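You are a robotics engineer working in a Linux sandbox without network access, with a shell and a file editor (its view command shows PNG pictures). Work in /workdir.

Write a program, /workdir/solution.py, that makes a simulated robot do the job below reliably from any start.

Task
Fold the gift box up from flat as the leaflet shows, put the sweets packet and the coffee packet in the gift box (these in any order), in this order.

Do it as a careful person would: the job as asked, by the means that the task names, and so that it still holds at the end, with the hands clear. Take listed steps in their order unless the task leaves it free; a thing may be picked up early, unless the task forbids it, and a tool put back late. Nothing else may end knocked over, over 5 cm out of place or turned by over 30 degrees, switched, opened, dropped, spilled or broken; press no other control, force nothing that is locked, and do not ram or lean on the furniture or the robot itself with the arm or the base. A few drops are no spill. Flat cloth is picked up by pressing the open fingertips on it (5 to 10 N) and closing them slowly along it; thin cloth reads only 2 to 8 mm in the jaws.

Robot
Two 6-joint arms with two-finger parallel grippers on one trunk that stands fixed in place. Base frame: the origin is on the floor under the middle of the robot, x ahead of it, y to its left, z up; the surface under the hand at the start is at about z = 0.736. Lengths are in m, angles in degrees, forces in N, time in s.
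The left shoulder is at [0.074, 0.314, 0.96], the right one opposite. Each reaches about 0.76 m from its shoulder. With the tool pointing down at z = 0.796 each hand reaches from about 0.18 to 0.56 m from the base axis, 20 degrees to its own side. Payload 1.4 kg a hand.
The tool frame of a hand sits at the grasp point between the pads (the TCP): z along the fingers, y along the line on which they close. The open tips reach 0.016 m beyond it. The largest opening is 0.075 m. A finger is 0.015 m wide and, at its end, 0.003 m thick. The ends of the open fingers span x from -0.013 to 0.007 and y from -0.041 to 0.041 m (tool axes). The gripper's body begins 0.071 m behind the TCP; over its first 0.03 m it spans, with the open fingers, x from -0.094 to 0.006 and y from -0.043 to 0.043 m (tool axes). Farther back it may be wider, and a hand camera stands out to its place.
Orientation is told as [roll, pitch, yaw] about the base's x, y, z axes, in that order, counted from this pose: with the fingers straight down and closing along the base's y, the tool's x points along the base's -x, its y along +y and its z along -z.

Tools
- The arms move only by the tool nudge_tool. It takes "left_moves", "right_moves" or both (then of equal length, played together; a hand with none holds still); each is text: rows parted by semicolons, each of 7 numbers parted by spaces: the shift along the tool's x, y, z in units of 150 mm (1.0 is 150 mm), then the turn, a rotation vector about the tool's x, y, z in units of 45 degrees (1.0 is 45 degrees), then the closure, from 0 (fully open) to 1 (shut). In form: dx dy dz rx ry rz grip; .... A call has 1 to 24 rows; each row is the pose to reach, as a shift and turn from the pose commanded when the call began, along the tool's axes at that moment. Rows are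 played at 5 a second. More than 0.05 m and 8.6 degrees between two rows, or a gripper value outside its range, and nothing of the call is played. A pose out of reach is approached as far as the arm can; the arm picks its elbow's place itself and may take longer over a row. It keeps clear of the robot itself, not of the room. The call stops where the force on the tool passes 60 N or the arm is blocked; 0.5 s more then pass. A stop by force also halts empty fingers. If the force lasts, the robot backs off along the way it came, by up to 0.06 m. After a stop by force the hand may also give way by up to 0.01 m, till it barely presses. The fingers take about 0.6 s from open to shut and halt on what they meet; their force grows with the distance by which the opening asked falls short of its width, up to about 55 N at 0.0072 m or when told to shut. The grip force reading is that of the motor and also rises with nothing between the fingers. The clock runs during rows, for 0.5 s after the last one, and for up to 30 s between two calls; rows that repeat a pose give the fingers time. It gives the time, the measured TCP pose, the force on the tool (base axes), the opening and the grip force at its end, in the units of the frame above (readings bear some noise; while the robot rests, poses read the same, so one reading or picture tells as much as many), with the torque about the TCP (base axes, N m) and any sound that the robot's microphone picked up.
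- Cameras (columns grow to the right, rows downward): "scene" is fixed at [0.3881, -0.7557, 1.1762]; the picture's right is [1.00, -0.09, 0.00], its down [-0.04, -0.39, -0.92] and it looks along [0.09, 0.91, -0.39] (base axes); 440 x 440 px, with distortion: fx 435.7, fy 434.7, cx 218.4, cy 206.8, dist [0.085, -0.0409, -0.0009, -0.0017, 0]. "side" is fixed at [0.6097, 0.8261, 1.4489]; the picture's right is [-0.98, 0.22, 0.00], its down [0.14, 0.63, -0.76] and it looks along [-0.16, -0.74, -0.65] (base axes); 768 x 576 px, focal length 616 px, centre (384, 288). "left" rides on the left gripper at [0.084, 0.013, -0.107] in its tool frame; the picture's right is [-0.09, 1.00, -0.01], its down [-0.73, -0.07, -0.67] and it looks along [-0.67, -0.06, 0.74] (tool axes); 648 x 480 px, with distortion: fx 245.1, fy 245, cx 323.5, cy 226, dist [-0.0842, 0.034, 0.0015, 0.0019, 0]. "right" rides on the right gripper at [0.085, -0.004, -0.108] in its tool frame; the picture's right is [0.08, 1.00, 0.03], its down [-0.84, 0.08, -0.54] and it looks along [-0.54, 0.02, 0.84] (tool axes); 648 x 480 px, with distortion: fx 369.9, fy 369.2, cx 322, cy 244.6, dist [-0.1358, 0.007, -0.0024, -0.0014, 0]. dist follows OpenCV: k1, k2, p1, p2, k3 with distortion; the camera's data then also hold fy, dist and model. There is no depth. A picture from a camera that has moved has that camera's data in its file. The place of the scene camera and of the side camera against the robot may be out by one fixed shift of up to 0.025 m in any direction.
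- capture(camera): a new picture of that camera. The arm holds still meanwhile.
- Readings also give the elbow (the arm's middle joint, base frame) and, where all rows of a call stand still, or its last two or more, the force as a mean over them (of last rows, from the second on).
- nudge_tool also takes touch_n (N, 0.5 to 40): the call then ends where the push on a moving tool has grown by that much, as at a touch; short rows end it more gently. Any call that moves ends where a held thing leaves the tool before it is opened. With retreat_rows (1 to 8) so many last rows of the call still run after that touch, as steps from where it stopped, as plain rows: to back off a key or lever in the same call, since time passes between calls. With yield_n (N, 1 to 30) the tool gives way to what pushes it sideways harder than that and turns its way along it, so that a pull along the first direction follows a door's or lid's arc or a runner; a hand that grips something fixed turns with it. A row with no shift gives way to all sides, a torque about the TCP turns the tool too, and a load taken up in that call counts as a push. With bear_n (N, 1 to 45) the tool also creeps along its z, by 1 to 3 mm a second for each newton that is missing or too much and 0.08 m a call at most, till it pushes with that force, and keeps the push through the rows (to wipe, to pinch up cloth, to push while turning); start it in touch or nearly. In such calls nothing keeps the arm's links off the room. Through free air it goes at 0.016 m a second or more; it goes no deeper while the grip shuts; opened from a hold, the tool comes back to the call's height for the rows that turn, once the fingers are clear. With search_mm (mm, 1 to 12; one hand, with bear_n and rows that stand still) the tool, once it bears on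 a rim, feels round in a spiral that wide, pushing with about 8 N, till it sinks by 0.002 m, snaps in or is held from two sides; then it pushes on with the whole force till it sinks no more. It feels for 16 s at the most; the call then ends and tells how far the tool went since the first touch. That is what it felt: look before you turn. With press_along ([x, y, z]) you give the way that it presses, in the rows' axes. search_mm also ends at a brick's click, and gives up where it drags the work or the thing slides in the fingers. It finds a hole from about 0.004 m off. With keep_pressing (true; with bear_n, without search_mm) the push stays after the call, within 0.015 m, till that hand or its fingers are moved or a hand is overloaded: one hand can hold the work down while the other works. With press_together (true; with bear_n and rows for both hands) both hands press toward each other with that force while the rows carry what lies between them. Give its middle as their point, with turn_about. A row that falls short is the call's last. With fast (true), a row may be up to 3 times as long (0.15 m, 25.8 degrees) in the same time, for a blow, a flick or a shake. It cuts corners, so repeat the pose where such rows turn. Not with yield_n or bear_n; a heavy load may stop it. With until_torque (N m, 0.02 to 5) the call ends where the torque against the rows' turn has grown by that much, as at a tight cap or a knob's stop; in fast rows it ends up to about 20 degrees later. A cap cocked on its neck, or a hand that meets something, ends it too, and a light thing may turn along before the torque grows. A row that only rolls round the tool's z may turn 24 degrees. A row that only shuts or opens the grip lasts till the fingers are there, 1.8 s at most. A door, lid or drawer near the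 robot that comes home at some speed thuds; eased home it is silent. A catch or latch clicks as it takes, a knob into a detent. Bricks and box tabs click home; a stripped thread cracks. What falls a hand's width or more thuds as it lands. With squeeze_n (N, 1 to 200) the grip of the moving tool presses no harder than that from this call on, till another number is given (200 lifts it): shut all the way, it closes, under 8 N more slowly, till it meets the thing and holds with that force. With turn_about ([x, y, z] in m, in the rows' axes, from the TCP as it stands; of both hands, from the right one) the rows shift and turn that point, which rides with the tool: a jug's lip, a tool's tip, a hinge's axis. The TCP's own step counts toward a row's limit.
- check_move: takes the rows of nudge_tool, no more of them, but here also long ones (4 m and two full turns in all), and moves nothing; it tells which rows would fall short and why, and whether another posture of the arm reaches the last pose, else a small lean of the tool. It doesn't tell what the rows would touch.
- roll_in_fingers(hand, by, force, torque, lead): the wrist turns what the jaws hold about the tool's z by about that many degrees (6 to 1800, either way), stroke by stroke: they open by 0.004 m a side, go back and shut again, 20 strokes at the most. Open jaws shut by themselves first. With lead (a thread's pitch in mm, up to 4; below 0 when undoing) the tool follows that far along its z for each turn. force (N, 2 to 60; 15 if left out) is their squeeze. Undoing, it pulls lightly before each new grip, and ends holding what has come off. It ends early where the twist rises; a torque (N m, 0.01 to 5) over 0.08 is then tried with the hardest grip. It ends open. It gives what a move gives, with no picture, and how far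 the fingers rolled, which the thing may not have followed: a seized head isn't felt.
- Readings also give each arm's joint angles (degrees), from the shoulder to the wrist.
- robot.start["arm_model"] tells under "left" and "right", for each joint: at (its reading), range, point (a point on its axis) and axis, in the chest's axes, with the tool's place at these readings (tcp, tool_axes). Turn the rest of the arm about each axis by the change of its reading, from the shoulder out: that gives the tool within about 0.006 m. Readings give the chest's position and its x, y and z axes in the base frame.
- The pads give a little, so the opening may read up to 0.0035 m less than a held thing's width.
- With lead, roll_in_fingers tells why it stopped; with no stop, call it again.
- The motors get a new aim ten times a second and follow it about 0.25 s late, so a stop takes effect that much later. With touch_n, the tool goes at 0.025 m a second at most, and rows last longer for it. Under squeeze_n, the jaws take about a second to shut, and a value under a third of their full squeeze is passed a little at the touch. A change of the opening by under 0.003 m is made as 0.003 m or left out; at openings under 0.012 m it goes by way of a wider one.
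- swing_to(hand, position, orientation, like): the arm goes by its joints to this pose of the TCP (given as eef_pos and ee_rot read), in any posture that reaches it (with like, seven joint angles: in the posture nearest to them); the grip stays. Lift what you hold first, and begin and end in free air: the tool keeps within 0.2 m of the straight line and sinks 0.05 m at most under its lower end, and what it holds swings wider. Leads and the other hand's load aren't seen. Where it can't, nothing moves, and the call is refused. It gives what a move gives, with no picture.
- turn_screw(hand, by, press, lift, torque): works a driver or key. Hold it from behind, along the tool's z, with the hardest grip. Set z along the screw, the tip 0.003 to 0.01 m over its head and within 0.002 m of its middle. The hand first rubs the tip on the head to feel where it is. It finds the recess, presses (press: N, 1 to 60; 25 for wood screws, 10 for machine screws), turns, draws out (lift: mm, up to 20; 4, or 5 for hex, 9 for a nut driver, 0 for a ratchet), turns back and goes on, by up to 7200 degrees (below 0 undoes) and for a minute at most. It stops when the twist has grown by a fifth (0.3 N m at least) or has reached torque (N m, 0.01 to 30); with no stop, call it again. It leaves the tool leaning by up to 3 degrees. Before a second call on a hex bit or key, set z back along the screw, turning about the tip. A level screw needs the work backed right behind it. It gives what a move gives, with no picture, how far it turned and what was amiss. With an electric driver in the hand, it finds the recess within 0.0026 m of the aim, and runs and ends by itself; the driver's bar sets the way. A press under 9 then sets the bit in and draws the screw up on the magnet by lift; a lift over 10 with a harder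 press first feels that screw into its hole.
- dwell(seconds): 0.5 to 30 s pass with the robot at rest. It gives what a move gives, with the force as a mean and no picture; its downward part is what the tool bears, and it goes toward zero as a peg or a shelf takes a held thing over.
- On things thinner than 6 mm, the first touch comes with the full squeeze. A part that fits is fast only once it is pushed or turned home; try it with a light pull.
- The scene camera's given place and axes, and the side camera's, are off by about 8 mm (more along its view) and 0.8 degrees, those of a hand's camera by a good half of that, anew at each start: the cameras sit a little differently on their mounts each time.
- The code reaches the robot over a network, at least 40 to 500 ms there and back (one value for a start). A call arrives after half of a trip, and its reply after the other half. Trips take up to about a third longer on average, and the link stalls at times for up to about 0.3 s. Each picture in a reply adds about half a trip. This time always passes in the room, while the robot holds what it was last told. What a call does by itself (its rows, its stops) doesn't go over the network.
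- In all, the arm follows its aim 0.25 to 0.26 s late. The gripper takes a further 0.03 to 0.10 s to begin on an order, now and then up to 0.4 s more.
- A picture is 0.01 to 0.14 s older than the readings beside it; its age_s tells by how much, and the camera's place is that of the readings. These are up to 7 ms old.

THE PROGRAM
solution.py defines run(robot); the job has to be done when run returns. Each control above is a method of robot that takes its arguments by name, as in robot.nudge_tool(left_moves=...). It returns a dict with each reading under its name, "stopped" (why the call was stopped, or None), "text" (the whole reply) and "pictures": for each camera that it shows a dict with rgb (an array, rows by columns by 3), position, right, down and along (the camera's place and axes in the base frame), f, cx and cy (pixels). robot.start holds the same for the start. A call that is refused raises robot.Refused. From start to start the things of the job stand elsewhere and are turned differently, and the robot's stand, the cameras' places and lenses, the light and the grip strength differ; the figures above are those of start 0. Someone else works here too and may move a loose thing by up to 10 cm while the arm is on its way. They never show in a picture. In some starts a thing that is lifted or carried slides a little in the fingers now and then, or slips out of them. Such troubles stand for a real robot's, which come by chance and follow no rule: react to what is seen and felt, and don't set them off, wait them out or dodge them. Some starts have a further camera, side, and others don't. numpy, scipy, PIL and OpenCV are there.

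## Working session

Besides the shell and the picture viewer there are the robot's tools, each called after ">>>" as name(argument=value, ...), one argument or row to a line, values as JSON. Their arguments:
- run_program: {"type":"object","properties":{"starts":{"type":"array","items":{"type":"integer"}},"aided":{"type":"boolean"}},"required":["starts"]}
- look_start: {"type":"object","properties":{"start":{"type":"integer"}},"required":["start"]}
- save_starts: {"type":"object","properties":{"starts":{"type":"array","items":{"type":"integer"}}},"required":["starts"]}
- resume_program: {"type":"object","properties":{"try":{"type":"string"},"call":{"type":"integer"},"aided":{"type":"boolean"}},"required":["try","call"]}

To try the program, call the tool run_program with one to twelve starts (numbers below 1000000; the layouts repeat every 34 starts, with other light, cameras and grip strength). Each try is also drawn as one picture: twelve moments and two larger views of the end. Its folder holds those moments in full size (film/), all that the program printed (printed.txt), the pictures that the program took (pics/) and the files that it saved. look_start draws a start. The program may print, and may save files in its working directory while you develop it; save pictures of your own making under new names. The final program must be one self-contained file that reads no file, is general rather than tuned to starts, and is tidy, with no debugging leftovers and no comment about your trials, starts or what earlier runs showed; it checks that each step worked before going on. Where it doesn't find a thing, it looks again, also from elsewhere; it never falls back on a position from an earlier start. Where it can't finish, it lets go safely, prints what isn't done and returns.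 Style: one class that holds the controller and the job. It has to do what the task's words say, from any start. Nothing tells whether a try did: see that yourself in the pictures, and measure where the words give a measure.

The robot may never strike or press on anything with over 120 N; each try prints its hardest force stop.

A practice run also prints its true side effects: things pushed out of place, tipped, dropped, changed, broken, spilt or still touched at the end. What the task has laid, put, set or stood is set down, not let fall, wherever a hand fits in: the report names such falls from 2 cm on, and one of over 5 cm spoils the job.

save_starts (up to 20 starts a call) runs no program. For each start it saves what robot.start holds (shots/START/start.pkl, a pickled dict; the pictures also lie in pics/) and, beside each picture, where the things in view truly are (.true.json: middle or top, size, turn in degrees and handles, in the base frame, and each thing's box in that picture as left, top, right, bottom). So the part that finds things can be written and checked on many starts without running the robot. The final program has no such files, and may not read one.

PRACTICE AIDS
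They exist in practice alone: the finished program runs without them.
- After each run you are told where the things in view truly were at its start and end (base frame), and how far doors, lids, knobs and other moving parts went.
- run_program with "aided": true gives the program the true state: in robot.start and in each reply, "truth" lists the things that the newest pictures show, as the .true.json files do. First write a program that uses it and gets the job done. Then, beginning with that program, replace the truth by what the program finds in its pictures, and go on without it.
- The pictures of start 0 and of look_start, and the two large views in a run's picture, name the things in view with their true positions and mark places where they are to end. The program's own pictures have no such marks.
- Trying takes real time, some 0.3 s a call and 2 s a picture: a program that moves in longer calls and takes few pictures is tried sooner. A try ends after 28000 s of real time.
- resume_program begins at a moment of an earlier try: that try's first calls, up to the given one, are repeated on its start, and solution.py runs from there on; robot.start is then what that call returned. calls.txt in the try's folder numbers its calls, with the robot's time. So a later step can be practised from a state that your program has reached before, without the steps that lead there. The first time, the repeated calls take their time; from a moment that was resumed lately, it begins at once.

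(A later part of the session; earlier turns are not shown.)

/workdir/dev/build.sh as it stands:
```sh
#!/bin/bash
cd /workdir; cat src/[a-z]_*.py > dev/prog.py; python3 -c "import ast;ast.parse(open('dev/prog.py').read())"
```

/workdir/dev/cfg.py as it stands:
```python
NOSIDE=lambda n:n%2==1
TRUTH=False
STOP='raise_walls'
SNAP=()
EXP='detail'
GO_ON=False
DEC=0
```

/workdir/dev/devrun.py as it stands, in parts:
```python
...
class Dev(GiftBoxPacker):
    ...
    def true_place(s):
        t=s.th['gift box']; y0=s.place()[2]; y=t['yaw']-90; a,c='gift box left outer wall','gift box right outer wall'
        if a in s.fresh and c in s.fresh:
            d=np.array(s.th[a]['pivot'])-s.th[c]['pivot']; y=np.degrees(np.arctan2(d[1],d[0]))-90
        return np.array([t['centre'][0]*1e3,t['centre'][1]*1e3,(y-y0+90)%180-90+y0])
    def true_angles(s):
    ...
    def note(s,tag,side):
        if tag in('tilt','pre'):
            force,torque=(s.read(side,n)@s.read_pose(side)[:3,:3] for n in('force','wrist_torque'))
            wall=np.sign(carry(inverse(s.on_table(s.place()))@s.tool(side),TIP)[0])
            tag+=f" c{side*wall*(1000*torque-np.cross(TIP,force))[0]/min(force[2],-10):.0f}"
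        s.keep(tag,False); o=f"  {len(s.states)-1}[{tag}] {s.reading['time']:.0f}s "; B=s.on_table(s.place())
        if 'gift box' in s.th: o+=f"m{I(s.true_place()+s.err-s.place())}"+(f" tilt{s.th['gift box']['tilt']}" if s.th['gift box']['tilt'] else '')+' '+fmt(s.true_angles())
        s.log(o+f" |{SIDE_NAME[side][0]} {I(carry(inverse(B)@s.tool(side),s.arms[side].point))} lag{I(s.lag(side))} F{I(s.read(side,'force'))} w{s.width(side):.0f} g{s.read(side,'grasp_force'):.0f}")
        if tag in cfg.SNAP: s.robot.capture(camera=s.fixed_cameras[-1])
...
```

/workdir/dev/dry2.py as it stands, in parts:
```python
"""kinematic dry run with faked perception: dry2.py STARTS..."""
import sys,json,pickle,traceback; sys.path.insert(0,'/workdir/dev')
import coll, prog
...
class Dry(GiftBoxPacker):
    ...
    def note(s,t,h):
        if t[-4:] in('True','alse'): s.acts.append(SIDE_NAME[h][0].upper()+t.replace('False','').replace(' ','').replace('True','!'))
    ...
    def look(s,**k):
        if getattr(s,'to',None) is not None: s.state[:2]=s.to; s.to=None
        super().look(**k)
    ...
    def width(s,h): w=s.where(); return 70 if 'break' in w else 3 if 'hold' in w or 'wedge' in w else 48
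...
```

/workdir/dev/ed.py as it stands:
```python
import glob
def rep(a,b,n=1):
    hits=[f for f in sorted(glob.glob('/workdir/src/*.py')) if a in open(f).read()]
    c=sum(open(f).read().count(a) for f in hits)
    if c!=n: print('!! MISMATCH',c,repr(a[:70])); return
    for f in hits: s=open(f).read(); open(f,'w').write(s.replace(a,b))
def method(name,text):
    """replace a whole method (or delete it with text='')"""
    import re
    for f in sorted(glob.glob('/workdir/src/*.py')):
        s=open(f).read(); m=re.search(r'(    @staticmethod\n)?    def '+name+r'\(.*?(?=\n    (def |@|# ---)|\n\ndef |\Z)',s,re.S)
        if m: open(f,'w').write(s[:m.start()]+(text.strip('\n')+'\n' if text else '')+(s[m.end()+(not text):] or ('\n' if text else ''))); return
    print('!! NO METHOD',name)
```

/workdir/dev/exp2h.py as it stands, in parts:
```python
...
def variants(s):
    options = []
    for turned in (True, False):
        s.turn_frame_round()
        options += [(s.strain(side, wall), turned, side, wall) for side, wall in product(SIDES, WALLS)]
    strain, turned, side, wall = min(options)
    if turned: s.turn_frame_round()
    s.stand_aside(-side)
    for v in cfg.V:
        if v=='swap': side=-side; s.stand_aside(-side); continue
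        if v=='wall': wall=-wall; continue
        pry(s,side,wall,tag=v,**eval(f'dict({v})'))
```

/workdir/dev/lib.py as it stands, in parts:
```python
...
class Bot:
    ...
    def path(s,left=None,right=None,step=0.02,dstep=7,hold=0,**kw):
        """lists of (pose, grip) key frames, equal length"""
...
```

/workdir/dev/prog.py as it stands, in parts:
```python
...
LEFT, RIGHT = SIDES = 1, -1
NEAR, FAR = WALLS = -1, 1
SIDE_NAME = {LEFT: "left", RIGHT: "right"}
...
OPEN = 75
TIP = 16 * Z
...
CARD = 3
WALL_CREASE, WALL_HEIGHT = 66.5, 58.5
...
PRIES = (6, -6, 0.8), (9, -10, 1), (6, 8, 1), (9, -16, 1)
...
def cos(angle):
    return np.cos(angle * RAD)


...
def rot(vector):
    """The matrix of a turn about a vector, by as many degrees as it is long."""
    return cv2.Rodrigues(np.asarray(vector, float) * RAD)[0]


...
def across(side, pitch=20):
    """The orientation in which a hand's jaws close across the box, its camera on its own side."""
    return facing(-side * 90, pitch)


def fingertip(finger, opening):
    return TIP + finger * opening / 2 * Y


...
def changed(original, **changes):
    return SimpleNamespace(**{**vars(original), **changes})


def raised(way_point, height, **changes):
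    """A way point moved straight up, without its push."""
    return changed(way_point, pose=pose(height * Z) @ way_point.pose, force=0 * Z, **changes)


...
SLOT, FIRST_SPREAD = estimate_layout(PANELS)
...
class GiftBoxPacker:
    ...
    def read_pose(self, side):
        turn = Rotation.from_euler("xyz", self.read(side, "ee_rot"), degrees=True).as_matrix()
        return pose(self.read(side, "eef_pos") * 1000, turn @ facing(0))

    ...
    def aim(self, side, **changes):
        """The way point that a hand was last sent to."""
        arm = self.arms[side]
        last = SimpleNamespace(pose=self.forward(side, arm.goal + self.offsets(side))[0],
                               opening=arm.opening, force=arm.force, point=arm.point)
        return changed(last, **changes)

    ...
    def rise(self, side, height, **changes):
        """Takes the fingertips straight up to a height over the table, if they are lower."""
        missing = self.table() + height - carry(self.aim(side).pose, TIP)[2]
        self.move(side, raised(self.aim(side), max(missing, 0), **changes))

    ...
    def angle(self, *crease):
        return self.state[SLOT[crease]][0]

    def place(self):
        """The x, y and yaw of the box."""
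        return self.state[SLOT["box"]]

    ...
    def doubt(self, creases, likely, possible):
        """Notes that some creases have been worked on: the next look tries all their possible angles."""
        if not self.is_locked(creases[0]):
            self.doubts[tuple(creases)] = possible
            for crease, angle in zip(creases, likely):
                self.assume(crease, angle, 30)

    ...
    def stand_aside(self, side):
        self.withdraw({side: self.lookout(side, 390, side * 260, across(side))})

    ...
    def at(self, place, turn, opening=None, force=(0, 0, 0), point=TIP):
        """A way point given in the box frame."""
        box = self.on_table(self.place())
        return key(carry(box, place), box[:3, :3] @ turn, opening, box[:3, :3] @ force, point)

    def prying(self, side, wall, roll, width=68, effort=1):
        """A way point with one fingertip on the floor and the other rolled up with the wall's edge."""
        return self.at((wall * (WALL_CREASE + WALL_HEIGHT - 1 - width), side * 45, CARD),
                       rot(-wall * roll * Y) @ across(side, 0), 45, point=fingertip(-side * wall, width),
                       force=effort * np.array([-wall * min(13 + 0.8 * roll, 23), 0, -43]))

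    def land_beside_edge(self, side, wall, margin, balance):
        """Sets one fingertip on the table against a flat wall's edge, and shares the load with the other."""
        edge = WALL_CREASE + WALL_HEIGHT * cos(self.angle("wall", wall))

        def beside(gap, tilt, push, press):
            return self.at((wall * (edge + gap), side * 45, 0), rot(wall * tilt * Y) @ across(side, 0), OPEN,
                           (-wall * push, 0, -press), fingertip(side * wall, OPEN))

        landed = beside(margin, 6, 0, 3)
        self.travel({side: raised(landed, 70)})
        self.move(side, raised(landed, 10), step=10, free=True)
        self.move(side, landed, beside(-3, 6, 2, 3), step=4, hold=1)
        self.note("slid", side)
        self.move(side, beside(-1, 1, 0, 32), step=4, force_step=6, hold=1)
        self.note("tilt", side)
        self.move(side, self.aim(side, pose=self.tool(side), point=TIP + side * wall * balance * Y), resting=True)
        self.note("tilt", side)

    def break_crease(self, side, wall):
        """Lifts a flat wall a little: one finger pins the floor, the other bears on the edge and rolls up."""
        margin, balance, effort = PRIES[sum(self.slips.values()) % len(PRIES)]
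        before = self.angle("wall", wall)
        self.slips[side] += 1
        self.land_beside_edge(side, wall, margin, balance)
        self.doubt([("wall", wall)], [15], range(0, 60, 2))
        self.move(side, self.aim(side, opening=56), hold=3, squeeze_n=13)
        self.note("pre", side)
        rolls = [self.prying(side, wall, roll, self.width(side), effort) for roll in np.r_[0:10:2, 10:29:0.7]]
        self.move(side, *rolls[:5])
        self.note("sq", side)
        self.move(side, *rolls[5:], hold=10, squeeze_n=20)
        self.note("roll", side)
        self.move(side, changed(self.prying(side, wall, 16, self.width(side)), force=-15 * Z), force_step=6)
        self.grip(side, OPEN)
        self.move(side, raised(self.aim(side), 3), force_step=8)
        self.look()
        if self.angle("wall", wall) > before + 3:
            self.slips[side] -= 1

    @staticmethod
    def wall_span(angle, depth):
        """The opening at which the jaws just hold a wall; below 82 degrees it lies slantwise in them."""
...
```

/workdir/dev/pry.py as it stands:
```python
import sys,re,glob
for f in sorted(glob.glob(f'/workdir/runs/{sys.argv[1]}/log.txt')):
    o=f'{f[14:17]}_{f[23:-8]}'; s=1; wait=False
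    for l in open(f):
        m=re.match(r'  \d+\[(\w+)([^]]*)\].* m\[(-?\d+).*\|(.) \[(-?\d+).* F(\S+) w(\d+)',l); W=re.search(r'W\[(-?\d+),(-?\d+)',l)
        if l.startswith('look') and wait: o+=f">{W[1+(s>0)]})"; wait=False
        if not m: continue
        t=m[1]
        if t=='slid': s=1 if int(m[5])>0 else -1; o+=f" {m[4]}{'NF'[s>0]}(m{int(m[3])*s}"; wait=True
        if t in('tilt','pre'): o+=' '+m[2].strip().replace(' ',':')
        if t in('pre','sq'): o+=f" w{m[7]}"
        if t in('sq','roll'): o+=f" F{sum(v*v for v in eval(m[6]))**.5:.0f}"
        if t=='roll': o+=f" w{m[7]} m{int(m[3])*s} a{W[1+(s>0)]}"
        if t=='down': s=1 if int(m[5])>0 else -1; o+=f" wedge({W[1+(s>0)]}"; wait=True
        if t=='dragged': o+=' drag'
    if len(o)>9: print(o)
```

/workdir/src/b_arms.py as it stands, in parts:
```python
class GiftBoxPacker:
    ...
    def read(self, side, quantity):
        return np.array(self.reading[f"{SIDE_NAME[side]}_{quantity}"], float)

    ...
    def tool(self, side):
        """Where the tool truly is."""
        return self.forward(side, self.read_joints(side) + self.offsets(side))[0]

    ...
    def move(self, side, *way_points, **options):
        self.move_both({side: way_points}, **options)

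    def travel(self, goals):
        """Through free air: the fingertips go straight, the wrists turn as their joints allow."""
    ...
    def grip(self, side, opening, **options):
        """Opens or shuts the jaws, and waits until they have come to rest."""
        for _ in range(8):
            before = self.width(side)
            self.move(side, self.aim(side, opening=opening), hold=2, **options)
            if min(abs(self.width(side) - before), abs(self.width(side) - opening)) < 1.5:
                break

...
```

```bash
cd /workdir && cat runs/085_start22/log.txt; ls runs/085_start22/pics; python3 - <<'EOF'
import cv2,glob,numpy as np
F=sorted(glob.glob('/workdir/runs/085_start22/pics/*left.png'))[-6:]
T=[cv2.imread(f) for f in F]
cv2.imwrite('/workdir/tmp/m.png',T[2])
EOF
```

```text
resumed 203.5 203.5
cams ['scene', 'side']
landed: a0.0 m0 w74.9 g0 c25 F[-1.  2.  9.] out(-133.3,1.1) in(-58.7,8.1)
slid: a0.0 m0 w74.9 g1 c29 F[-6. -3.  9.] out(-126.1,1.4) in(-51.5,8.2)
tilt: a0.0 m0 w74.2 g0 c-40 F[-8. -1. 29.] out(-127.7,-2.4) in(-53.5,-1.8)
rest: a0.0 m0 w74.6 g0 c-37 F[-3. -1. 31.] out(-130.5,-2.9) in(-55.9,-2.6)
pre: a0.1 m0 w73.3 g9 c-40 F[-7. -3. 30.] out(-127.5,-2.5) in(-54.2,-1.9)
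pre2: a0.1 m0 w73.3 g9 c-33 F[-4. -1. 32.] out(-129.1,-3.1) in(-55.8,-2.7)
sh0.25: a0.1 m0 w73.3 g9 c-41 F[-6.  0. 26.] out(-125.2,-0.2) in(-51.9,1.2)
sh0.5: a0.3 m0 w73.3 g9 c-46 F[-10.  -2.  25.] out(-124.8,-0.1) in(-51.5,1.1)
sh0.75: a1.1 m0 w73.3 g9 c-47 F[-10.  -1.  27.] out(-124.2,1.3) in(-50.9,1.7)
sh1: a1.2 m0 w73.3 g8 c-49 F[-11.   0.  25.] out(-123.8,1.3) in(-50.5,1.7)
r1: a3.5 m0 w73.3 g8 c-49 F[-10.  -0.  23.] out(-124.0,3.6) in(-50.7,1.8)
r2: a4.7 m0 w73.0 g8 c-45 F[-12.   1.  29.] out(-124.7,2.5) in(-51.8,-1.0)
r4: a0.8 m3 w48.6 g0 c-24 F[-7. -1. 18.] out(-94.7,3.2) in(-46.1,2.2)
150_left.json
150_left.png
152_left.json
152_left.png
154_left.json
154_left.png
157_left.json
157_left.png
164_left.json
164_left.png
168_left.json
168_left.png
```

```bash
cd /workdir && cat > tmp/e.py <<'EOF'
import sys; sys.path.insert(0,'/workdir/dev')
from ed import *
method('land_beside_edge','''
    def land_beside_edge(self, side, wall, margin):
        """Sets one fingertip on the table against a flat wall's edge, and then the other on the floor."""
        edge = WALL_CREASE + WALL_HEIGHT * cos(self.angle("wall", wall))

        def beside(gap, tilt, push, press):
            return self.at((wall * (edge + gap), side * 45, 0), rot(wall * tilt * Y) @ across(side, 0), OPEN,
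                           (-wall * push, 0, -press), fingertip(side * wall, OPEN))

        landed = beside(margin, 6, 0, 3)
        self.travel({side: raised(landed, 70)})
        self.move(side, raised(landed, 10), step=10, free=True)
        self.move(side, landed, beside(-3, 6, 2, 3), step=4, hold=1)
        self.note("slid", side)
        self.move(side, beside(-1, 1, 0, 32), step=4, force_step=6, hold=1)
        self.note("tilt", side)
''')
method('break_crease','''
    def break_crease(self, side, wall):
        """Lifts a flat wall a little: one finger pins the floor, the other bears on the edge and rolls up."""
        margin, balance, effort = PRIES[sum(self.slips.values()) % len(PRIES)]
        before = self.angle("wall", wall)
        self.slips[side] += 1
        self.land_beside_edge(side, wall, margin)
        self.doubt([("wall", wall)], [15], range(0, 60, 2))
        self.move(side, self.aim(side, pose=self.tool(side), opening=56, point=TIP + side * wall * balance * Y),
                  hold=2, resting=True, squeeze_n=16)
        self.note("pre", side)
        rolls = [self.prying(side, wall, roll, self.width(side), effort) for roll in np.r_[0:10:2, 10:29:0.7]]
        self.move(side, *rolls[:5], squeeze_n=np.interp(self.width(side), (62, 70), (14, 22)))
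        self.note("sq", side)
        self.move(side, *rolls[5:], hold=10, squeeze_n=np.interp(self.width(side), (62, 70), (20, 26)))
        self.note("roll", side)
        self.move(side, changed(self.prying(side, wall, 16, self.width(side)), force=-15 * Z), force_step=6)
        self.grip(side, OPEN)
        self.move(side, raised(self.aim(side), 3), force_step=8)
        self.look()
        if self.angle("wall", wall) > before + 3:
            self.slips[side] -= 1
''')
EOF
python3 tmp/e.py; dev/build.sh; sed -i "s/^EXP=.*/EXP=None/" dev/cfg.py
python3 - <<'EOF'
s=open('/workdir/dev/pry.py').read()
s=s.replace(r"w(\d+)',l)",r"w(\d+(?: g\d+)?)',l)")
open('/workdir/dev/pry.py','w').write(s)
EOF
```

```text
(no output)
```

>>> resume_program(
  try="084_start22",
  call=114,
  aided=true,
)

```text
start 22: the program ran to its end; ended at 799 s after 292 calls; force stops 0; side effects: none; picture: runs/086_start22/film.png
truly, at the start (base frame, m): gift box middle [0.367, -0.139, 0.747], turned -86.0 degrees; sweets packet middle [0.348, 0.305, 0.76], turned -14.0 degrees; gift box inside top [0.371, -0.139, 0.748], turned -86.0 degrees; coffee packet middle [0.245, -0.373, 0.762], turned -18.0 degrees; gift box right front ear middle [0.282, -0.28, 0.747], turned to 0.0 degrees (shut 90.0, open 0.0); gift box left front ear middle [0.263, -0.011, 0.747], turned to 0.0 degrees (shut 90.0, open 0.0); gift box right outer wall middle [0.376, -0.276, 0.747], turned to 0.0 degrees (shut 90.0, open 0.0); gift box left wall top middle [0.355, 0.031, 0.747], turned to 0.0 degrees (shut 90.0, open 0.0); gift box left inner wall middle [0.353, 0.062, 0.747], turned to 0.0 degrees (shut 90.0, open 0.0); gift box right wall top middle [0.378, -0.308, 0.747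], turned to 0.0 degrees (shut 90.0, open 0.0); gift box left outer wall middle [0.357, -0.002, 0.747], turned to 0.0 degrees (shut 90.0, open 0.0); gift box front wall middle [0.271, -0.145, 0.747], turned to 0.0 degrees (shut 90.0, open 0.0); gift box right inner wall middle [0.38, -0.34, 0.747], turned to 0.0 degrees (shut 90.0, open 0.0); gift box right back ear middle [0.47, -0.267, 0.747], turned to 0.0 degrees (shut 90.0, open 0.0); gift box left back ear middle [0.452, 0.002, 0.747], turned to 0.0 degrees (shut 90.0, open 0.0); gift box back wall middle [0.462, -0.132, 0.747], turned to 0.0 degrees (shut 90.0, open 0.0)
truly, at the end (base frame, m): gift box middle [0.43, -0.039, 0.747], turned -89.0 degrees; sweets packet middle [0.385, 0.37, 0.76], turned 2.0 degrees; gift box inside top [0.434, -0.039, 0.748], turned -89.0 degrees; coffee packet middle [0.245, -0.373, 0.762], turned -18.0 degrees; gift box right inner wall middle [0.432, -0.241, 0.747], turned to 0.0 degrees (shut 90.0, open 0.0); gift box left inner wall middle [0.427, 0.163, 0.748], turned to 0.0 degrees (shut 90.0, open 0.0); gift box right wall top middle [0.432, -0.209, 0.747], turned to -0.0 degrees (shut 90.0, open 0.0); gift box left wall top middle [0.427, 0.131, 0.747], turned to 0.1 degrees (shut 90.0, open 0.0); gift box left back ear middle [0.508, 0.097, 0.771], turned to -0.1 degrees (shut 90.0, open 0.0); gift box right back ear middle [0.511, -0.173, 0.771], turned to 0.6 degrees (shut 90.0, open 0.0); gift box left outer wall middle [0.428, 0.098, 0.747], turned to 0.4 degrees (shut 90.0, open 0.0); gift box right outer wall middle [0.431, -0.177, 0.747], turned to 0.0 degrees (shut 90.0, open 0.0); gift box right front ear middle [0.337, -0.175, 0.747], turned to 0.1 degrees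 (shut 90.0, open 0.0); gift box left front ear middle [0.333, 0.094, 0.747], turned to 0.1 degrees (shut 90.0, open 0.0); gift box back wall middle [0.51, -0.038, 0.772], turned to 61.1 degrees (shut 90.0, open 0.0); leaflet middle [0.698, -0.27, 0.878], turned -97.0 degrees
truly, parts that move: gift box right front ear turns from 90 (shut) to 0 (open) degrees: 0 at the start, 0 to 0.1 on the way, 0.1 at the end; gift box left front ear turns from 90 (shut) to 0 (open) degrees: 0 at the start, 0 to 0.1 on the way, 0.1 at the end; gift box right outer wall turns from 90 (shut) to 0 (open) degrees: 0 at the start, 0 to 0.1 on the way, 0 at the end; gift box left wall top turns from 90 (shut) to 0 (open) degrees: 0 at the start, 0 to 0.1 on the way, 0.1 at the end; gift box left inner wall turns from 90 (shut) to 0 (open) degrees: 0 at the start, -0.1 to 0 on the way, 0 at the end; gift box right wall top turns from 90 (shut) to 0 (open) degrees: 0 at the start, 0 to 0 on the way, -0 at the end; gift box left outer wall turns from 90 (shut) to 0 (open) degrees: 0 at the start, 0 to 0.5 on the way, 0.4 at the end; gift box front wall turns from 90 (shut) to 0 (open) degrees: 0 at the start, 0 to 0.6 on the way, 0.4 at the end
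```

```bash
cd /workdir && python3 dev/pry.py '086*' | sed 's/) /)\n/g'
```

```text
086_22 rN(m0 c-39 c-37 w74 g13 w52 g0 F30 F27 w43 g0 m-4 a0>1)
rN(m0 c-23 c-31 w74 g12 w45 g0 F33 F32 w45 g0 m-6 a0>0)
rN(m-2 c-27 c-28 w74 g12 w45 g0 F32 F34 w44 g0 m-9 a0>1)
rN(m0 c-40 c-39 w74 g12 w46 g0 F32 F33 w45 g0 m-4 a0>0)
rN(m-3 c-17 c-29 w74 g11 w52 g0 F25 F26 w44 g0 m-8 a0>1)
rN(m-1 c-27 c-31 w74 g12 w44 g0 F35 F33 w43 g0 m-8 a0>1)
rN(m0 c-27 c-29 w74 g12 w44 g0 F33 F32 w44 g0 m-7 a0>1)
rN(m-7 c15 c-29 w72 g10 w45 g0 F32 F32 w44 g0 m-12 a0>1)
rN(m0 c-46 c-36 w74 g13 w44 g0 F29 F28 w43 g0 m-3 a0>1)
rN(m-1 c-40 c-37 w74 g14 w44 g0 F34 F33 w44 g0 m-6 a0>1)
rN(m-7 c-4 c-34 w72 g13 w47 g0 F34 F33 w46 g0 m-12 a0>0)
drag drag rN(m0 c-16 c-27 w74 g10 w44 g0 F32 F33 w44 g0 m-8 a0>1)
rN(m-2 c-6 c-40 w73 g12 w48 g0 F28 F28 w44 g0 m-8 a0>1)
rN(m-6 c3 c-26 w72 g10 w44 g0 F33 F34 w44 g0 m-13 a1>1)
rN(m-3 c-30 c-20 w74 g10 w44 g0 F33 F33 w43 g0 m-10 a0>1)
```

```bash
cd /workdir && python3 - <<'EOF'
import cv2,glob,numpy as np
F=sorted(glob.glob('/workdir/runs/085_start22/pics/*left.png'))[-6:]
T=[cv2.imread(f) for f in F]
cv2.imwrite('/workdir/tmp/m.png',T[2])
EOF
```

```text
(no output)
```

View /workdir/tmp/m.png

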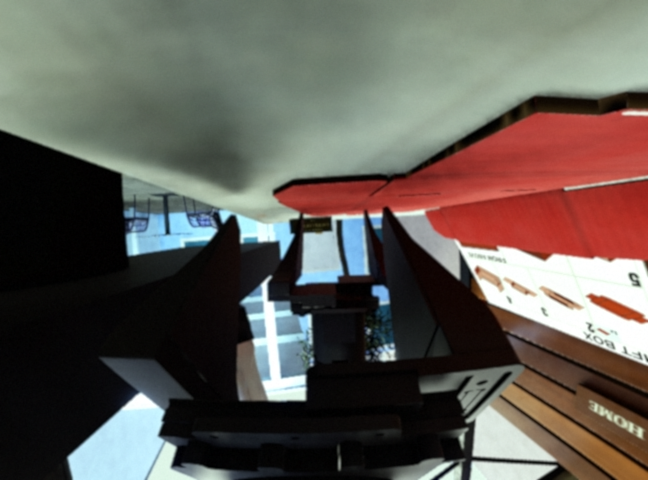

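```bash
cd /workdir && for r in 072 078 080 081 082; do echo == $r; grep -v "^resumed\|^cams\|^   !!" runs/${r}_start22/log.txt | cut -c1-260 | head -12; done
```

```text
== 072
r1 S=8,F=3: o119,-10 w75 a0 | o119,-4 w61 a0 61:1.8:g7 61:3.5:g7 61:5.2:g7 61:6.7:g6 61:8.2:g6 61:9.7:g6 60:0.0:g0 45:0.0:g0 moved[-1.  0. -0.] rest0
r1 S=12,F=5: o119,-10 w74 a-0 | o114,-10 w65 a-0 65:1.5:g9 65:3.1:g9 65:5.1:g9 65:6.9:g8 65:8.5:g8 65:10.1:g8 62:12.2:g11 62:13.6:g10 60:0.2:g0 45:0.2:g0 moved[ 0.  0. -0.] rest0
r1 S=12,F=9,F0=5: o120,-10 w74 a0 | o115,-10 w66 a0 66:2.5:g10 66:3.8:g9 66:5.9:g9 66:7.4:g9 66:9.2:g8 65:10.8:g8 65:12.4:g7 65:13.7:g7 52:0.1:g0 44:0.1:g0 moved[0. 0. 0.] rest0
r1 S=12,F=9,F0=5,p2=44,S2=17: o121,-10 w74 a0 | o114,-10 w65 a0 65:1.1:g7 65:2.9:g16 65:4.7:g15 65:6.5:g15 65:8.3:g14 65:9.9:g14 65:11.7:g16 64:13.3:g16 64:15.1:g14 moved[-1.  0.  0.] rest0
r1 S=12,F=13,F0=5,p2=44,S2=20: o119,-10 w75 a0 | o114,-10 w65 a0 65:1.2:g8 64:4.4:g16 64:5.8:g16 64:7.5:g16 64:9.0:g16 64:10.8:g17 64:12.7:g16 64:14.6:g16 63:16.4:g16 moved[-2.  0. -1.] rest1
r1 S=12,F=9,r0=4: o121,-10 w74 a1 | o114,-10 w55 a1 55:3.2:g9 55:4.8:g9 55:6.1:g10 55:7.7:g10 55:8.9:g9 55:10.9:g9 55:12.0:g9 55:13.7:g9 55:15.1:g9 moved[-2.  0. -0.] rest3
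r1 S=10,F=9,r0=6,p2=44,S2=17: o120,-9 w74 a3 | o114,-10 w47 a2 47:1.6:g7 moved[1. 0. 0.] rest2
r-1 S=12: o138,-3 w75 a0 | o125,0 w63 a0 63:2.2:g9 63:2.8:g9 63:5.0:g8 63:6.4:g8 62:8.1:g8 62:9.3:g8 46:0.0:g0 moved[0. 0. 0.] rest0
GAVE UP the robot is in its own way
time 264 real 204 cpu 1
== 078
l-1 : m4 a0.0 66:1:g12 65:6:g11 65:7:g10 65:9:g10 65:10:g10 52:0:g0 46:0:g0 rest0.0
l-1 top=4.5,back=1: m0 a-0.0 66:0:g13 65:5:g10 low2.0 open1.2 rest1.2
l-1 : m2 a1.0 65:1:g10 65:6:g9 65:8:g9 65:9:g9 65:11:g8 65:12:g8 45:0:g0 rest0.0
l-1 top=4.5,back=0: m0 a-0.0 66:1:g12 66:6:g11 low0.5 open0.4 rest0.4
l-1 : m0 a0.2 65:1:g13 65:6:g11 65:7:g10 65:9:g10 65:10:g10 59:0:g0 45:0:g0 rest0.0
r-1 : m4 a-0.0 67:2:g9 67:6:g9 67:8:g9 66:10:g7 65:2:g0 47:0:g0 rest0.0
r-1 top=4.5,back=1: m2 a-0.0 67:1:g10 67:6:g9 low3.0 open1.3 rest1.3
r-1 : m0 a1.2 65:2:g12 65:7:g10 65:9:g9 65:10:g9 65:12:g8 65:12:g8 45:0:g0 rest0.1
r-1 top=4.5,back=3: m2 a0.0 67:2:g10 67:7:g8 low5.9 open0.4 rest0.4
r-1 : m2 a0.3 66:2:g11 66:7:g10 66:8:g9 66:10:g9 66:12:g8 65:12:g8 47:0:g0 rest0.0
== 080
l-1 S=14,F=18,p2=44,S2=19,top=29: m4 a0.1 65:0.9:g16:y-2 62:4.5:g16:y-1 62:4.7:g15:y-1 62:6.7:g15:y-1 62:8.2:g16:y-1 45:0.0:g0:y-1 rest0.0
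l-1 S=10,F=18,p2=44,S2=12,top=29: m0 a-0.0 68:0.4:g21:y-4 67:4.4:g9:y-5 67:4.9:g9:y-4 66:6.7:g8:y-4 66:8.6:g8:y-4 66:9.9:g8:y-4 66:12.3:g10:y-5 66:13.6:g9:y-4 45:0.1:g0:y-3 rest0.1
l-1 S=14,F=18,p2=44,S2=26,top=29: m0 a0.0 63:0.2:g14:y-5 54:4.8:g27:y-4 54:6.8:g27:y-4 54:8.1:g27:y-4 54:9.2:g27:y-5 46:0.0:g0:y-6 rest0.0
== 081
l-1 S=10,F=5,p2=34: m4 a0.1 t2.0c19 w58c-4g6 | 56:0.2:g7 56:2.0:g7 56:4.0:g7 56:5.3:g6 54:0.0:g0 44:0.0:g0 rest0.0
l-1 S=10,F=13,stop=14: m0 a0.0 t2.0c10 w62c-9g7 | 60:0.1:g9 60:3.1:g8 60:4.7:g8 59:6.9:g8 59:8.7:g7 59:10.7:g7 59:13.0:g7 59:14.6:g6 rest0.0
l-1 S=13,F=13,stop=14: m0 a0.0 t2.0c0 w64c-19g9 | 64:0.5:g9 64:3.0:g9 64:5.2:g8 64:7.1:g8 64:9.6:g14 63:11.4:g14 63:13.8:g12 63:15.7:g12 rest0.0
l-1 S=13,F=18,stop=14: m1 a0.0 t2.0c20 w59c-20g9 | 55:0.0:g9 53:0.2:g15 53:0.4:g15 53:1.4:g15 53:3.8:g15 53:5.6:g15 53:7.4:g14 53:8.9:g15 44:0.5:g0 rest0.4
l-1 S=13,F=13,S2=19,stop=40: m3 a0.4 t2.0c19 w58c-24g10 | 55:0.2:g8 55:2.4:g15 55:4.0:g15 55:6.0:g15 55:8.0:g16 55:9.4:g17 55:10.7:g14 46:0.1:g0 rest0.0
== 082
l-1 S=11,stop=13: m4 a0.1 t2.0c7 t0.9c2 m5 w70c-7g6 | 68:0.1:g12 68:4.7:g10 68:9.3:g10 68:11.2:g9 68:13.2:g8 rest0.0
l-1 S=11,stop=13,c0=-18: m3 a0.0 t2.0c17 t0.0c-23 m3 w73c-10g7 | 72:0.1:g11 72:5.2:g10 71:9.8:g9 71:12.1:g8 71:14.0:g8 rest0.0
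l-1 S=11,stop=13,c0=-18,Fp=0,F0=0: m3 a0.0 t2.0c22 t0.0c-17 m3 w71c-18g8 | 70:0.0:g8 69:4.8:g15 69:9.1:g14 68:11.2:g13 68:13.5:g12 rest0.0
l-1 S=11,stop=13,F0=7,Fp=5: m0 a0.0 t2.0c5 t1.0c-16 m0 w71c-12g10 | 71:0.0:g9 71:5.6:g8 71:10.1:g7 69:12.6:g13 69:14.9:g12 rest0.5
l-1 S=11,stop=13,F0=10,Fp=10,tilt=4,p1=42: m0 a0.5 t4.0c28 t2.0c-5 m0 w68c-1g8 | 68:1.0:g8 68:6.2:g7 67:10.4:g11 67:12.8:g10 67:15.1:g9 rest1.9
l-1 S=11,stop=13,F0=13,Fp=13,tilt=4,p1=44: m0 a1.9 t4.0c29 t2.0c9 t0.8c-7 m12 w62c8g2 | 54:1.2:g8 53:1.9:g8 53:5.4:g8 53:7.2:g7 53:9.0:g8 53:10.4:g7 47:0.7:g0 rest0.5
l-1 S=12,F=15,S2=16,stop=40: m4 a0.5 t2.0c26 t0.0c-14 m6 w70c-15g9 | 70:0.5:g10 69:4.5:g16 69:9.3:g14 69:11.0:g14 69:13.3:g12 69:15.3:g11 68:17.6:g10 46:2.6:g0 rest2.6
```

```bash
cd /workdir && cat > dev/exp.py <<'EOF'
from prog import *
import cfg
def pry(s,side,wall,S=13,F=13,F0=0,top=29,tilt=2,p2=43,y=45,tag='',S2=None,dr=2,stop=14,p1=32,Fp=0,gap=0,dF=0,hold=3):
    A=lambda:s.true_angles()['wall',wall]
    M=lambda:f"m{(s.true_place()+s.err-s.place())[0]:.0f}"
    G=lambda:f"g{s.read(side,'grasp_force'):.0f}"
    def C():
        force,torque=(s.read(side,n)@s.read_pose(side)[:3,:3] for n in('force','wrist_torque'))
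        return side*wall*(1000*torque-np.cross(TIP,force))[0]/min(force[2],-10)
    base=across(side,0)
    def be(gap, lean, push, press, opening=OPEN):
        return s.at((wall * (125 + gap), side * y, 0), rot(wall * lean * Y) @ base, opening, (-wall * push, 0, -press), fingertip(side * wall, opening))
    landed=be(6,6,0,3)
    s.travel({side: raised(landed, 30)})
    s.move(side, raised(landed,10), step=10, free=True)
    s.move(side, landed, be(-3,6,2,3), step=4, hold=1)
    o=f'{SIDE_NAME[side][0]}{wall} {tag}: {M()} a{A():.1f}'
    s.move(side, changed(be(gap, tilt, Fp, p1), point=TIP), step=4, force_step=6,hold=1); o+=f' c{C():.0f}'
    s.move(side, s.aim(side,opening=45,force=be(0,0,F0,p1).force), hold=hold, squeeze_n=S); w=s.width(side)
    o+=f" {M()} w{w:.0f}c{C():.0f}{G()} |"
    rolls = [s.at((wall*(124-w),side*y,CARD),rot(-wall*roll*Y)@base,45,force=(-wall*(F+dF*roll),0,-p2),point=fingertip(-side*wall,w)) for roll in np.arange(0, top+.1, dr)]
    for i in range(len(rolls)):
        s.move(side,rolls[i],**({'squeeze_n':S2} if S2 and i>0 else {}))
        o+=f" {s.width(side):.0f}:{A():.0f}{G()}"
        if s.width(side)<50 or A()>stop: break
    o+=' '+M()
    s.move(side,raised(rolls[i//2], 0), turn_step=5)
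    s.move(side,raised(s.aim(side), 3), force_step=8)
    s.grip(side, OPEN,squeeze_n=200); s.rise(side,35)
    s.state[SLOT['box']]=s.true_place()+s.err
    s.log(o+f" rest{A():.1f}")
def variants(s):
    side,wall=RIGHT,NEAR
    s.stand_aside(-side)
    for v in cfg.V:
        if v=='swap': side=-side; s.stand_aside(-side); continue
        pry(s,side,wall,tag=v,**eval(f'dict({v})'))
EOF
head -7 dev/cfg.py > tmp/c7; cp tmp/c7 dev/cfg.py; sed -i "s/^EXP=.*/EXP='variants'/" dev/cfg.py; cat >> dev/cfg.py <<'EOF'
V=['tilt=3.6','tilt=2.9','tilt=2.2','tilt=1.5','tilt=0.8','tilt=2.2,F=0','tilt=2.2,F=6','tilt=2.2,F=20','tilt=2.2,S2=20','tilt=2.2,S=20,hold=1']
EOF
```

```text
(no output)
```

>>> resume_program(
  try="084_start22",
  call=114,
  aided=true,
)

```text
start 22: the program ran to its end; ended at 446 s after 154 calls; force stops 0; side effects: none; picture: runs/087_start22/film.png
truly, at the start (base frame, m): gift box middle [0.367, -0.139, 0.747], turned -86.0 degrees; sweets packet middle [0.348, 0.305, 0.76], turned -14.0 degrees; gift box inside top [0.371, -0.139, 0.748], turned -86.0 degrees; coffee packet middle [0.245, -0.373, 0.762], turned -18.0 degrees; gift box right front ear middle [0.282, -0.28, 0.747], turned to 0.0 degrees (shut 90.0, open 0.0); gift box left front ear middle [0.263, -0.011, 0.747], turned to 0.0 degrees (shut 90.0, open 0.0); gift box right outer wall middle [0.376, -0.276, 0.747], turned to 0.0 degrees (shut 90.0, open 0.0); gift box left wall top middle [0.355, 0.031, 0.747], turned to 0.0 degrees (shut 90.0, open 0.0); gift box left inner wall middle [0.353, 0.062, 0.747], turned to 0.0 degrees (shut 90.0, open 0.0); gift box right wall top middle [0.378, -0.308, 0.747], turned to 0.0 degrees (shut 90.0, open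 0.0); gift box left outer wall middle [0.357, -0.002, 0.747], turned to 0.0 degrees (shut 90.0, open 0.0); gift box front wall middle [0.271, -0.145, 0.747], turned to 0.0 degrees (shut 90.0, open 0.0); gift box right inner wall middle [0.38, -0.34, 0.747], turned to 0.0 degrees (shut 90.0, open 0.0); gift box right back ear middle [0.47, -0.267, 0.747], turned to 0.0 degrees (shut 90.0, open 0.0); gift box left back ear middle [0.452, 0.002, 0.747], turned to 0.0 degrees (shut 90.0, open 0.0); gift box back wall middle [0.462, -0.132, 0.747], turned to 0.0 degrees (shut 90.0, open 0.0)
truly, at the end (base frame, m): gift box middle [0.415, -0.052, 0.747], turned -85.0 degrees; sweets packet middle [0.385, 0.37, 0.76], turned 2.0 degrees; gift box inside top [0.419, -0.051, 0.748], turned -85.0 degrees; coffee packet middle [0.245, -0.373, 0.762], turned -18.0 degrees; gift box front wall middle [0.32, -0.061, 0.747], turned to 0.0 degrees (shut 90.0, open 0.0); gift box right front ear middle [0.334, -0.195, 0.747], turned to 0.6 degrees (shut 90.0, open 0.0); gift box right outer wall middle [0.428, -0.189, 0.747], turned to 0.1 degrees (shut 90.0, open 0.0); gift box right wall top middle [0.431, -0.221, 0.747], turned to -0.0 degrees (shut 90.0, open 0.0); gift box back wall middle [0.495, -0.044, 0.773], turned to 61.8 degrees (shut 90.0, open 0.0); gift box right inner wall middle [0.434, -0.253, 0.747], turned to -0.0 degrees (shut 90.0, open 0.0); gift box left front ear middle [0.309, 0.074, 0.747], turned to 0.2 degrees (shut 90.0, open 0.0); gift box right back ear middle [0.507, -0.179, 0.772], turned to 0.9 degrees (shut 90.0, open 0.0); gift box left outer wall middle [0.403, 0.085, 0.747], turned to 0.1 degrees (shut 90.0, open 0.0); gift box left wall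 top middle [0.4, 0.117, 0.747], turned to 0.0 degrees (shut 90.0, open 0.0); gift box left back ear middle [0.482, 0.09, 0.771], turned to -0.0 degrees (shut 90.0, open 0.0); gift box left inner wall middle [0.397, 0.149, 0.747], turned to 0.0 degrees (shut 90.0, open 0.0)
truly, parts that move: gift box right front ear turns from 90 (shut) to 0 (open) degrees: 0 at the start, 0 to 0.6 on the way, 0.6 at the end; gift box left front ear turns from 90 (shut) to 0 (open) degrees: 0 at the start, 0 to 0.2 on the way, 0.2 at the end; gift box right outer wall turns from 90 (shut) to 0 (open) degrees: 0 at the start, 0 to 0.2 on the way, 0.1 at the end; gift box left wall top turns from 90 (shut) to 0 (open) degrees: 0 at the start, 0 to 0 on the way, 0 at the end; gift box left inner wall turns from 90 (shut) to 0 (open) degrees: 0 at the start, 0 to 0 on the way, 0 at the end; gift box right wall top turns from 90 (shut) to 0 (open) degrees: 0 at the start, 0 to 0 on the way, -0 at the end; gift box left outer wall turns from 90 (shut) to 0 (open) degrees: 0 at the start, 0 to 0.2 on the way, 0.1 at the end; gift box front wall turns from 90 (shut) to 0 (open) degrees: 0 at the start, 0 to 14.6 on the way, 0 at the end
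```

```bash
cd /workdir && cat runs/087_start22/log.txt
```

```text
resumed 203.5 203.5
cams ['scene', 'side']
r-1 tilt=3.6: m0 a0.0 c31 m2 w59c-28g8 | 57:2g8 56:5g13 56:6g13 56:8g12 56:10g11 56:12g11 49:0g0 m2 rest0.1
r-1 tilt=2.9: m0 a0.1 c32 m0 w63c-30g10 | 62:2g7 62:4g8 62:7g14 62:9g14 61:11g13 61:13g13 61:15g12 m0 rest0.0
r-1 tilt=2.2: m0 a0.0 c6 m0 w68c-28g9 | 68:1g8 68:5g8 67:7g14 67:9g14 67:12g13 63:0g0 44:0g0 m1 rest0.1
r-1 tilt=1.5: m2 a0.1 c-7 m2 w69c-25g9 | 69:1g8 69:5g14 69:6g14 68:9g12 68:12g12 68:13g11 49:0g0 m3 rest0.1
r-1 tilt=0.8: m3 a0.1 c-44 m4 w73c-32g12 | 73:1g11 73:4g10 73:7g9 73:9g9 73:12g8 72:14g12 m4 rest0.0
r-1 tilt=2.2,F=0: m0 a0.0 c11 m1 w68c-8g7 | 66:1g9 66:4g8 65:6g10 65:9g10 65:11g9 47:0g0 m1 rest0.0
r-1 tilt=2.2,F=6: m2 a-0.0 c31 m4 w62c-30g8 | 60:2g15 60:4g12 60:6g12 60:8g11 59:10g10 59:11g10 46:0g0 m4 rest0.0
r-1 tilt=2.2,F=20: m1 a0.0 c9 m2 w68c-25g7 | 63:0g13 60:0g13 45:-0g0 m15 rest0.0
r-1 tilt=2.2,S2=20: m1 a0.0 c33 m3 w63c-34g9 | 63:1g8 62:4g15 60:6g16 58:8g14 55:10g16 47:0g0 m3 rest0.0
r-1 tilt=2.2,S=20,hold=1: m0 a0.0 c10 m1 w69c-37g12 | 66:2g16 64:6g14 63:8g16 61:9g14 58:12g14 55:13g14 47:0g0 m1 rest0.0
```

```bash
cd /workdir; cp tmp/c7 dev/cfg.py; sed -i "s/^EXP=.*/EXP='variants'/" dev/cfg.py; cat >> dev/cfg.py <<'EOF'
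V=['tilt=1.5,p1=40,p2=56,F=8,S=16,S2=20,stop=17','tilt=1.5,p1=40,p2=56,F=15,S=16,stop=17','tilt=1.5,p1=40,p2=56,F=15,S=16,S2=23,stop=17','tilt=1.5,p1=40,p2=56,F=15,S=16,S2=28,stop=17','tilt=1.5,p1=40,p2=56,F=19,S=16,S2=25,stop=17','tilt=1.5,p1=40,p2=56,F=15,S=16,S2=23,stop=40']
EOF
```

```text
(no output)
```

>>> resume_program(
  try="084_start22",
  call=114,
  aided=true,
)

```text
start 22: the program ran to its end; ended at 374 s after 108 calls; force stops 0; side effects: none; picture: runs/088_start22/film.png
truly, at the start (base frame, m): gift box middle [0.367, -0.139, 0.747], turned -86.0 degrees; sweets packet middle [0.348, 0.305, 0.76], turned -14.0 degrees; gift box inside top [0.371, -0.139, 0.748], turned -86.0 degrees; coffee packet middle [0.245, -0.373, 0.762], turned -18.0 degrees; gift box right front ear middle [0.282, -0.28, 0.747], turned to 0.0 degrees (shut 90.0, open 0.0); gift box left front ear middle [0.263, -0.011, 0.747], turned to 0.0 degrees (shut 90.0, open 0.0); gift box right outer wall middle [0.376, -0.276, 0.747], turned to 0.0 degrees (shut 90.0, open 0.0); gift box left wall top middle [0.355, 0.031, 0.747], turned to 0.0 degrees (shut 90.0, open 0.0); gift box left inner wall middle [0.353, 0.062, 0.747], turned to 0.0 degrees (shut 90.0, open 0.0); gift box right wall top middle [0.378, -0.308, 0.747], turned to 0.0 degrees (shut 90.0, open 0.0); gift box left outer wall middle [0.357, -0.002, 0.747], turned to 0.0 degrees (shut 90.0, open 0.0); gift box front wall middle [0.271, -0.145, 0.747], turned to 0.0 degrees (shut 90.0, open 0.0); gift box right inner wall middle [0.38, -0.34, 0.747], turned to 0.0 degrees (shut 90.0, open 0.0); gift box right back ear middle [0.47, -0.267, 0.747], turned to 0.0 degrees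 (shut 90.0, open 0.0); gift box left back ear middle [0.452, 0.002, 0.747], turned to 0.0 degrees (shut 90.0, open 0.0); gift box back wall middle [0.462, -0.132, 0.747], turned to 0.0 degrees (shut 90.0, open 0.0)
truly, at the end (base frame, m): gift box middle [0.392, -0.056, 0.747], turned -87.0 degrees; sweets packet middle [0.385, 0.37, 0.76], turned 2.0 degrees; gift box inside top [0.396, -0.056, 0.748], turned -87.0 degrees; coffee packet middle [0.245, -0.373, 0.762], turned -18.0 degrees; gift box front wall middle [0.297, -0.06, 0.753], turned to 11.7 degrees (shut 90.0, open 0.0); gift box right front ear middle [0.304, -0.195, 0.753], turned to 0.1 degrees (shut 90.0, open 0.0); gift box right outer wall middle [0.398, -0.193, 0.747], turned to 0.8 degrees (shut 90.0, open 0.0); gift box right wall top middle [0.399, -0.226, 0.748], turned to -0.0 degrees (shut 90.0, open 0.0); gift box back wall middle [0.472, -0.052, 0.773], turned to 62.2 degrees (shut 90.0, open 0.0); gift box right inner wall middle [0.401, -0.257, 0.748], turned to -0.0 degrees (shut 90.0, open 0.0); gift box right back ear middle [0.477, -0.187, 0.772], turned to 1.1 degrees (shut 90.0, open 0.0); gift box left front ear middle [0.292, 0.074, 0.753], turned to 0.0 degrees (shut 90.0, open 0.0); gift box left outer wall middle [0.386, 0.081, 0.747], turned to 0.8 degrees (shut 90.0, open 0.0); gift box left wall top middle [0.384, 0.114, 0.748], turned to -0.0 degrees (shut 90.0, open 0.0); gift box left back ear middle [0.465, 0.082, 0.771], turned to -0.0 degrees (shut 90.0, open 0.0); gift box left inner wall middle [0.383, 0.145, 0.748], turned to 0.0 degrees (shut 90.0, open 0.0)
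truly, parts that move: gift box right front ear turns from 90 (shut) to 0 (open) degrees: 0 at the start, 0 to 0.1 on the way, 0.1 at the end; gift box left front ear turns from 90 (shut) to 0 (open) degrees: 0 at the start, 0 to 0 on the way, 0 at the end; gift box right outer wall turns from 90 (shut) to 0 (open) degrees: 0 at the start, 0 to 0.8 on the way, 0.8 at the end; gift box left wall top turns from 90 (shut) to 0 (open) degrees: 0 at the start, 0 to 0 on the way, -0 at the end; gift box left inner wall turns from 90 (shut) to 0 (open) degrees: 0 at the start, 0 to 0 on the way, 0 at the end; gift box right wall top turns from 90 (shut) to 0 (open) degrees: 0 at the start, 0 to 0 on the way, -0 at the end; gift box left outer wall turns from 90 (shut) to 0 (open) degrees: 0 at the start, 0 to 0.8 on the way, 0.8 at the end; gift box front wall turns from 90 (shut) to 0 (open) degrees: 0 at the start, 0 to 35.9 on the way, 11.7 at the end
```

```bash
cd /workdir && cat runs/088_start22/log.txt
```

```text
resumed 203.5 203.5
cams ['scene', 'side']
r-1 tilt=1.5,p1=40,p2=56,F=8,S=16,S2=20,stop=17: m0 a0.0 c-2 m1 w68c-36g12 | 68:2g10 68:4g16 67:7g16 67:9g16 66:11g15 63:13g14 56:0g0 44:0g0 m2 rest0.1
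r-1 tilt=1.5,p1=40,p2=56,F=15,S=16,stop=17: m1 a0.1 c-17 m2 w73c-35g10 | 73:2g10 73:4g10 73:7g16 73:9g15 72:12g15 72:14g13 47:0g0 m2 rest0.2
   !! stopped in row 10 (right hand): the held thing left the tool; the commanded pose is now the measured one
r-1 tilt=1.5,p1=40,p2=56,F=15,S=16,S2=23,stop=17: m0 a0.2 c-40 m0 w70c-31g13 | 70:3g12 70:5g20 65:9g18 60:10g18 56:12g17 55:14g21 55:15g20 55:18g20 m0 rest2.1
r-1 tilt=1.5,p1=40,p2=56,F=15,S=16,S2=28,stop=17: m0 a2.1 c-15 m0 w72c-38g12 | 72:4g11 61:8g16 55:10g28 55:12g26 55:13g26 55:16g27 55:18g26 m0 rest2.9
r-1 tilt=1.5,p1=40,p2=56,F=19,S=16,S2=25,stop=17: m0 a2.9 c-34 m0 w74c-35g11 | 73:5g16 71:9g19 62:12g17 55:14g22 55:16g22 55:17g22 m0 rest3.3
   !! stopped in row 11 (right hand): the held thing left the tool; the commanded pose is now the measured one
r-1 tilt=1.5,p1=40,p2=56,F=15,S=16,S2=23,stop=40: m0 a3.3 c-18 m0 w72c-39g11 | 72:6g11 69:9g17 63:12g16 57:15g16 56:16g18 55:18g18 55:20g22 55:22g21 55:24g21 55:26g20 55:28g20 54:30g18 54:32g20 54:33g21 54:36g21 m1 rest11.7
```

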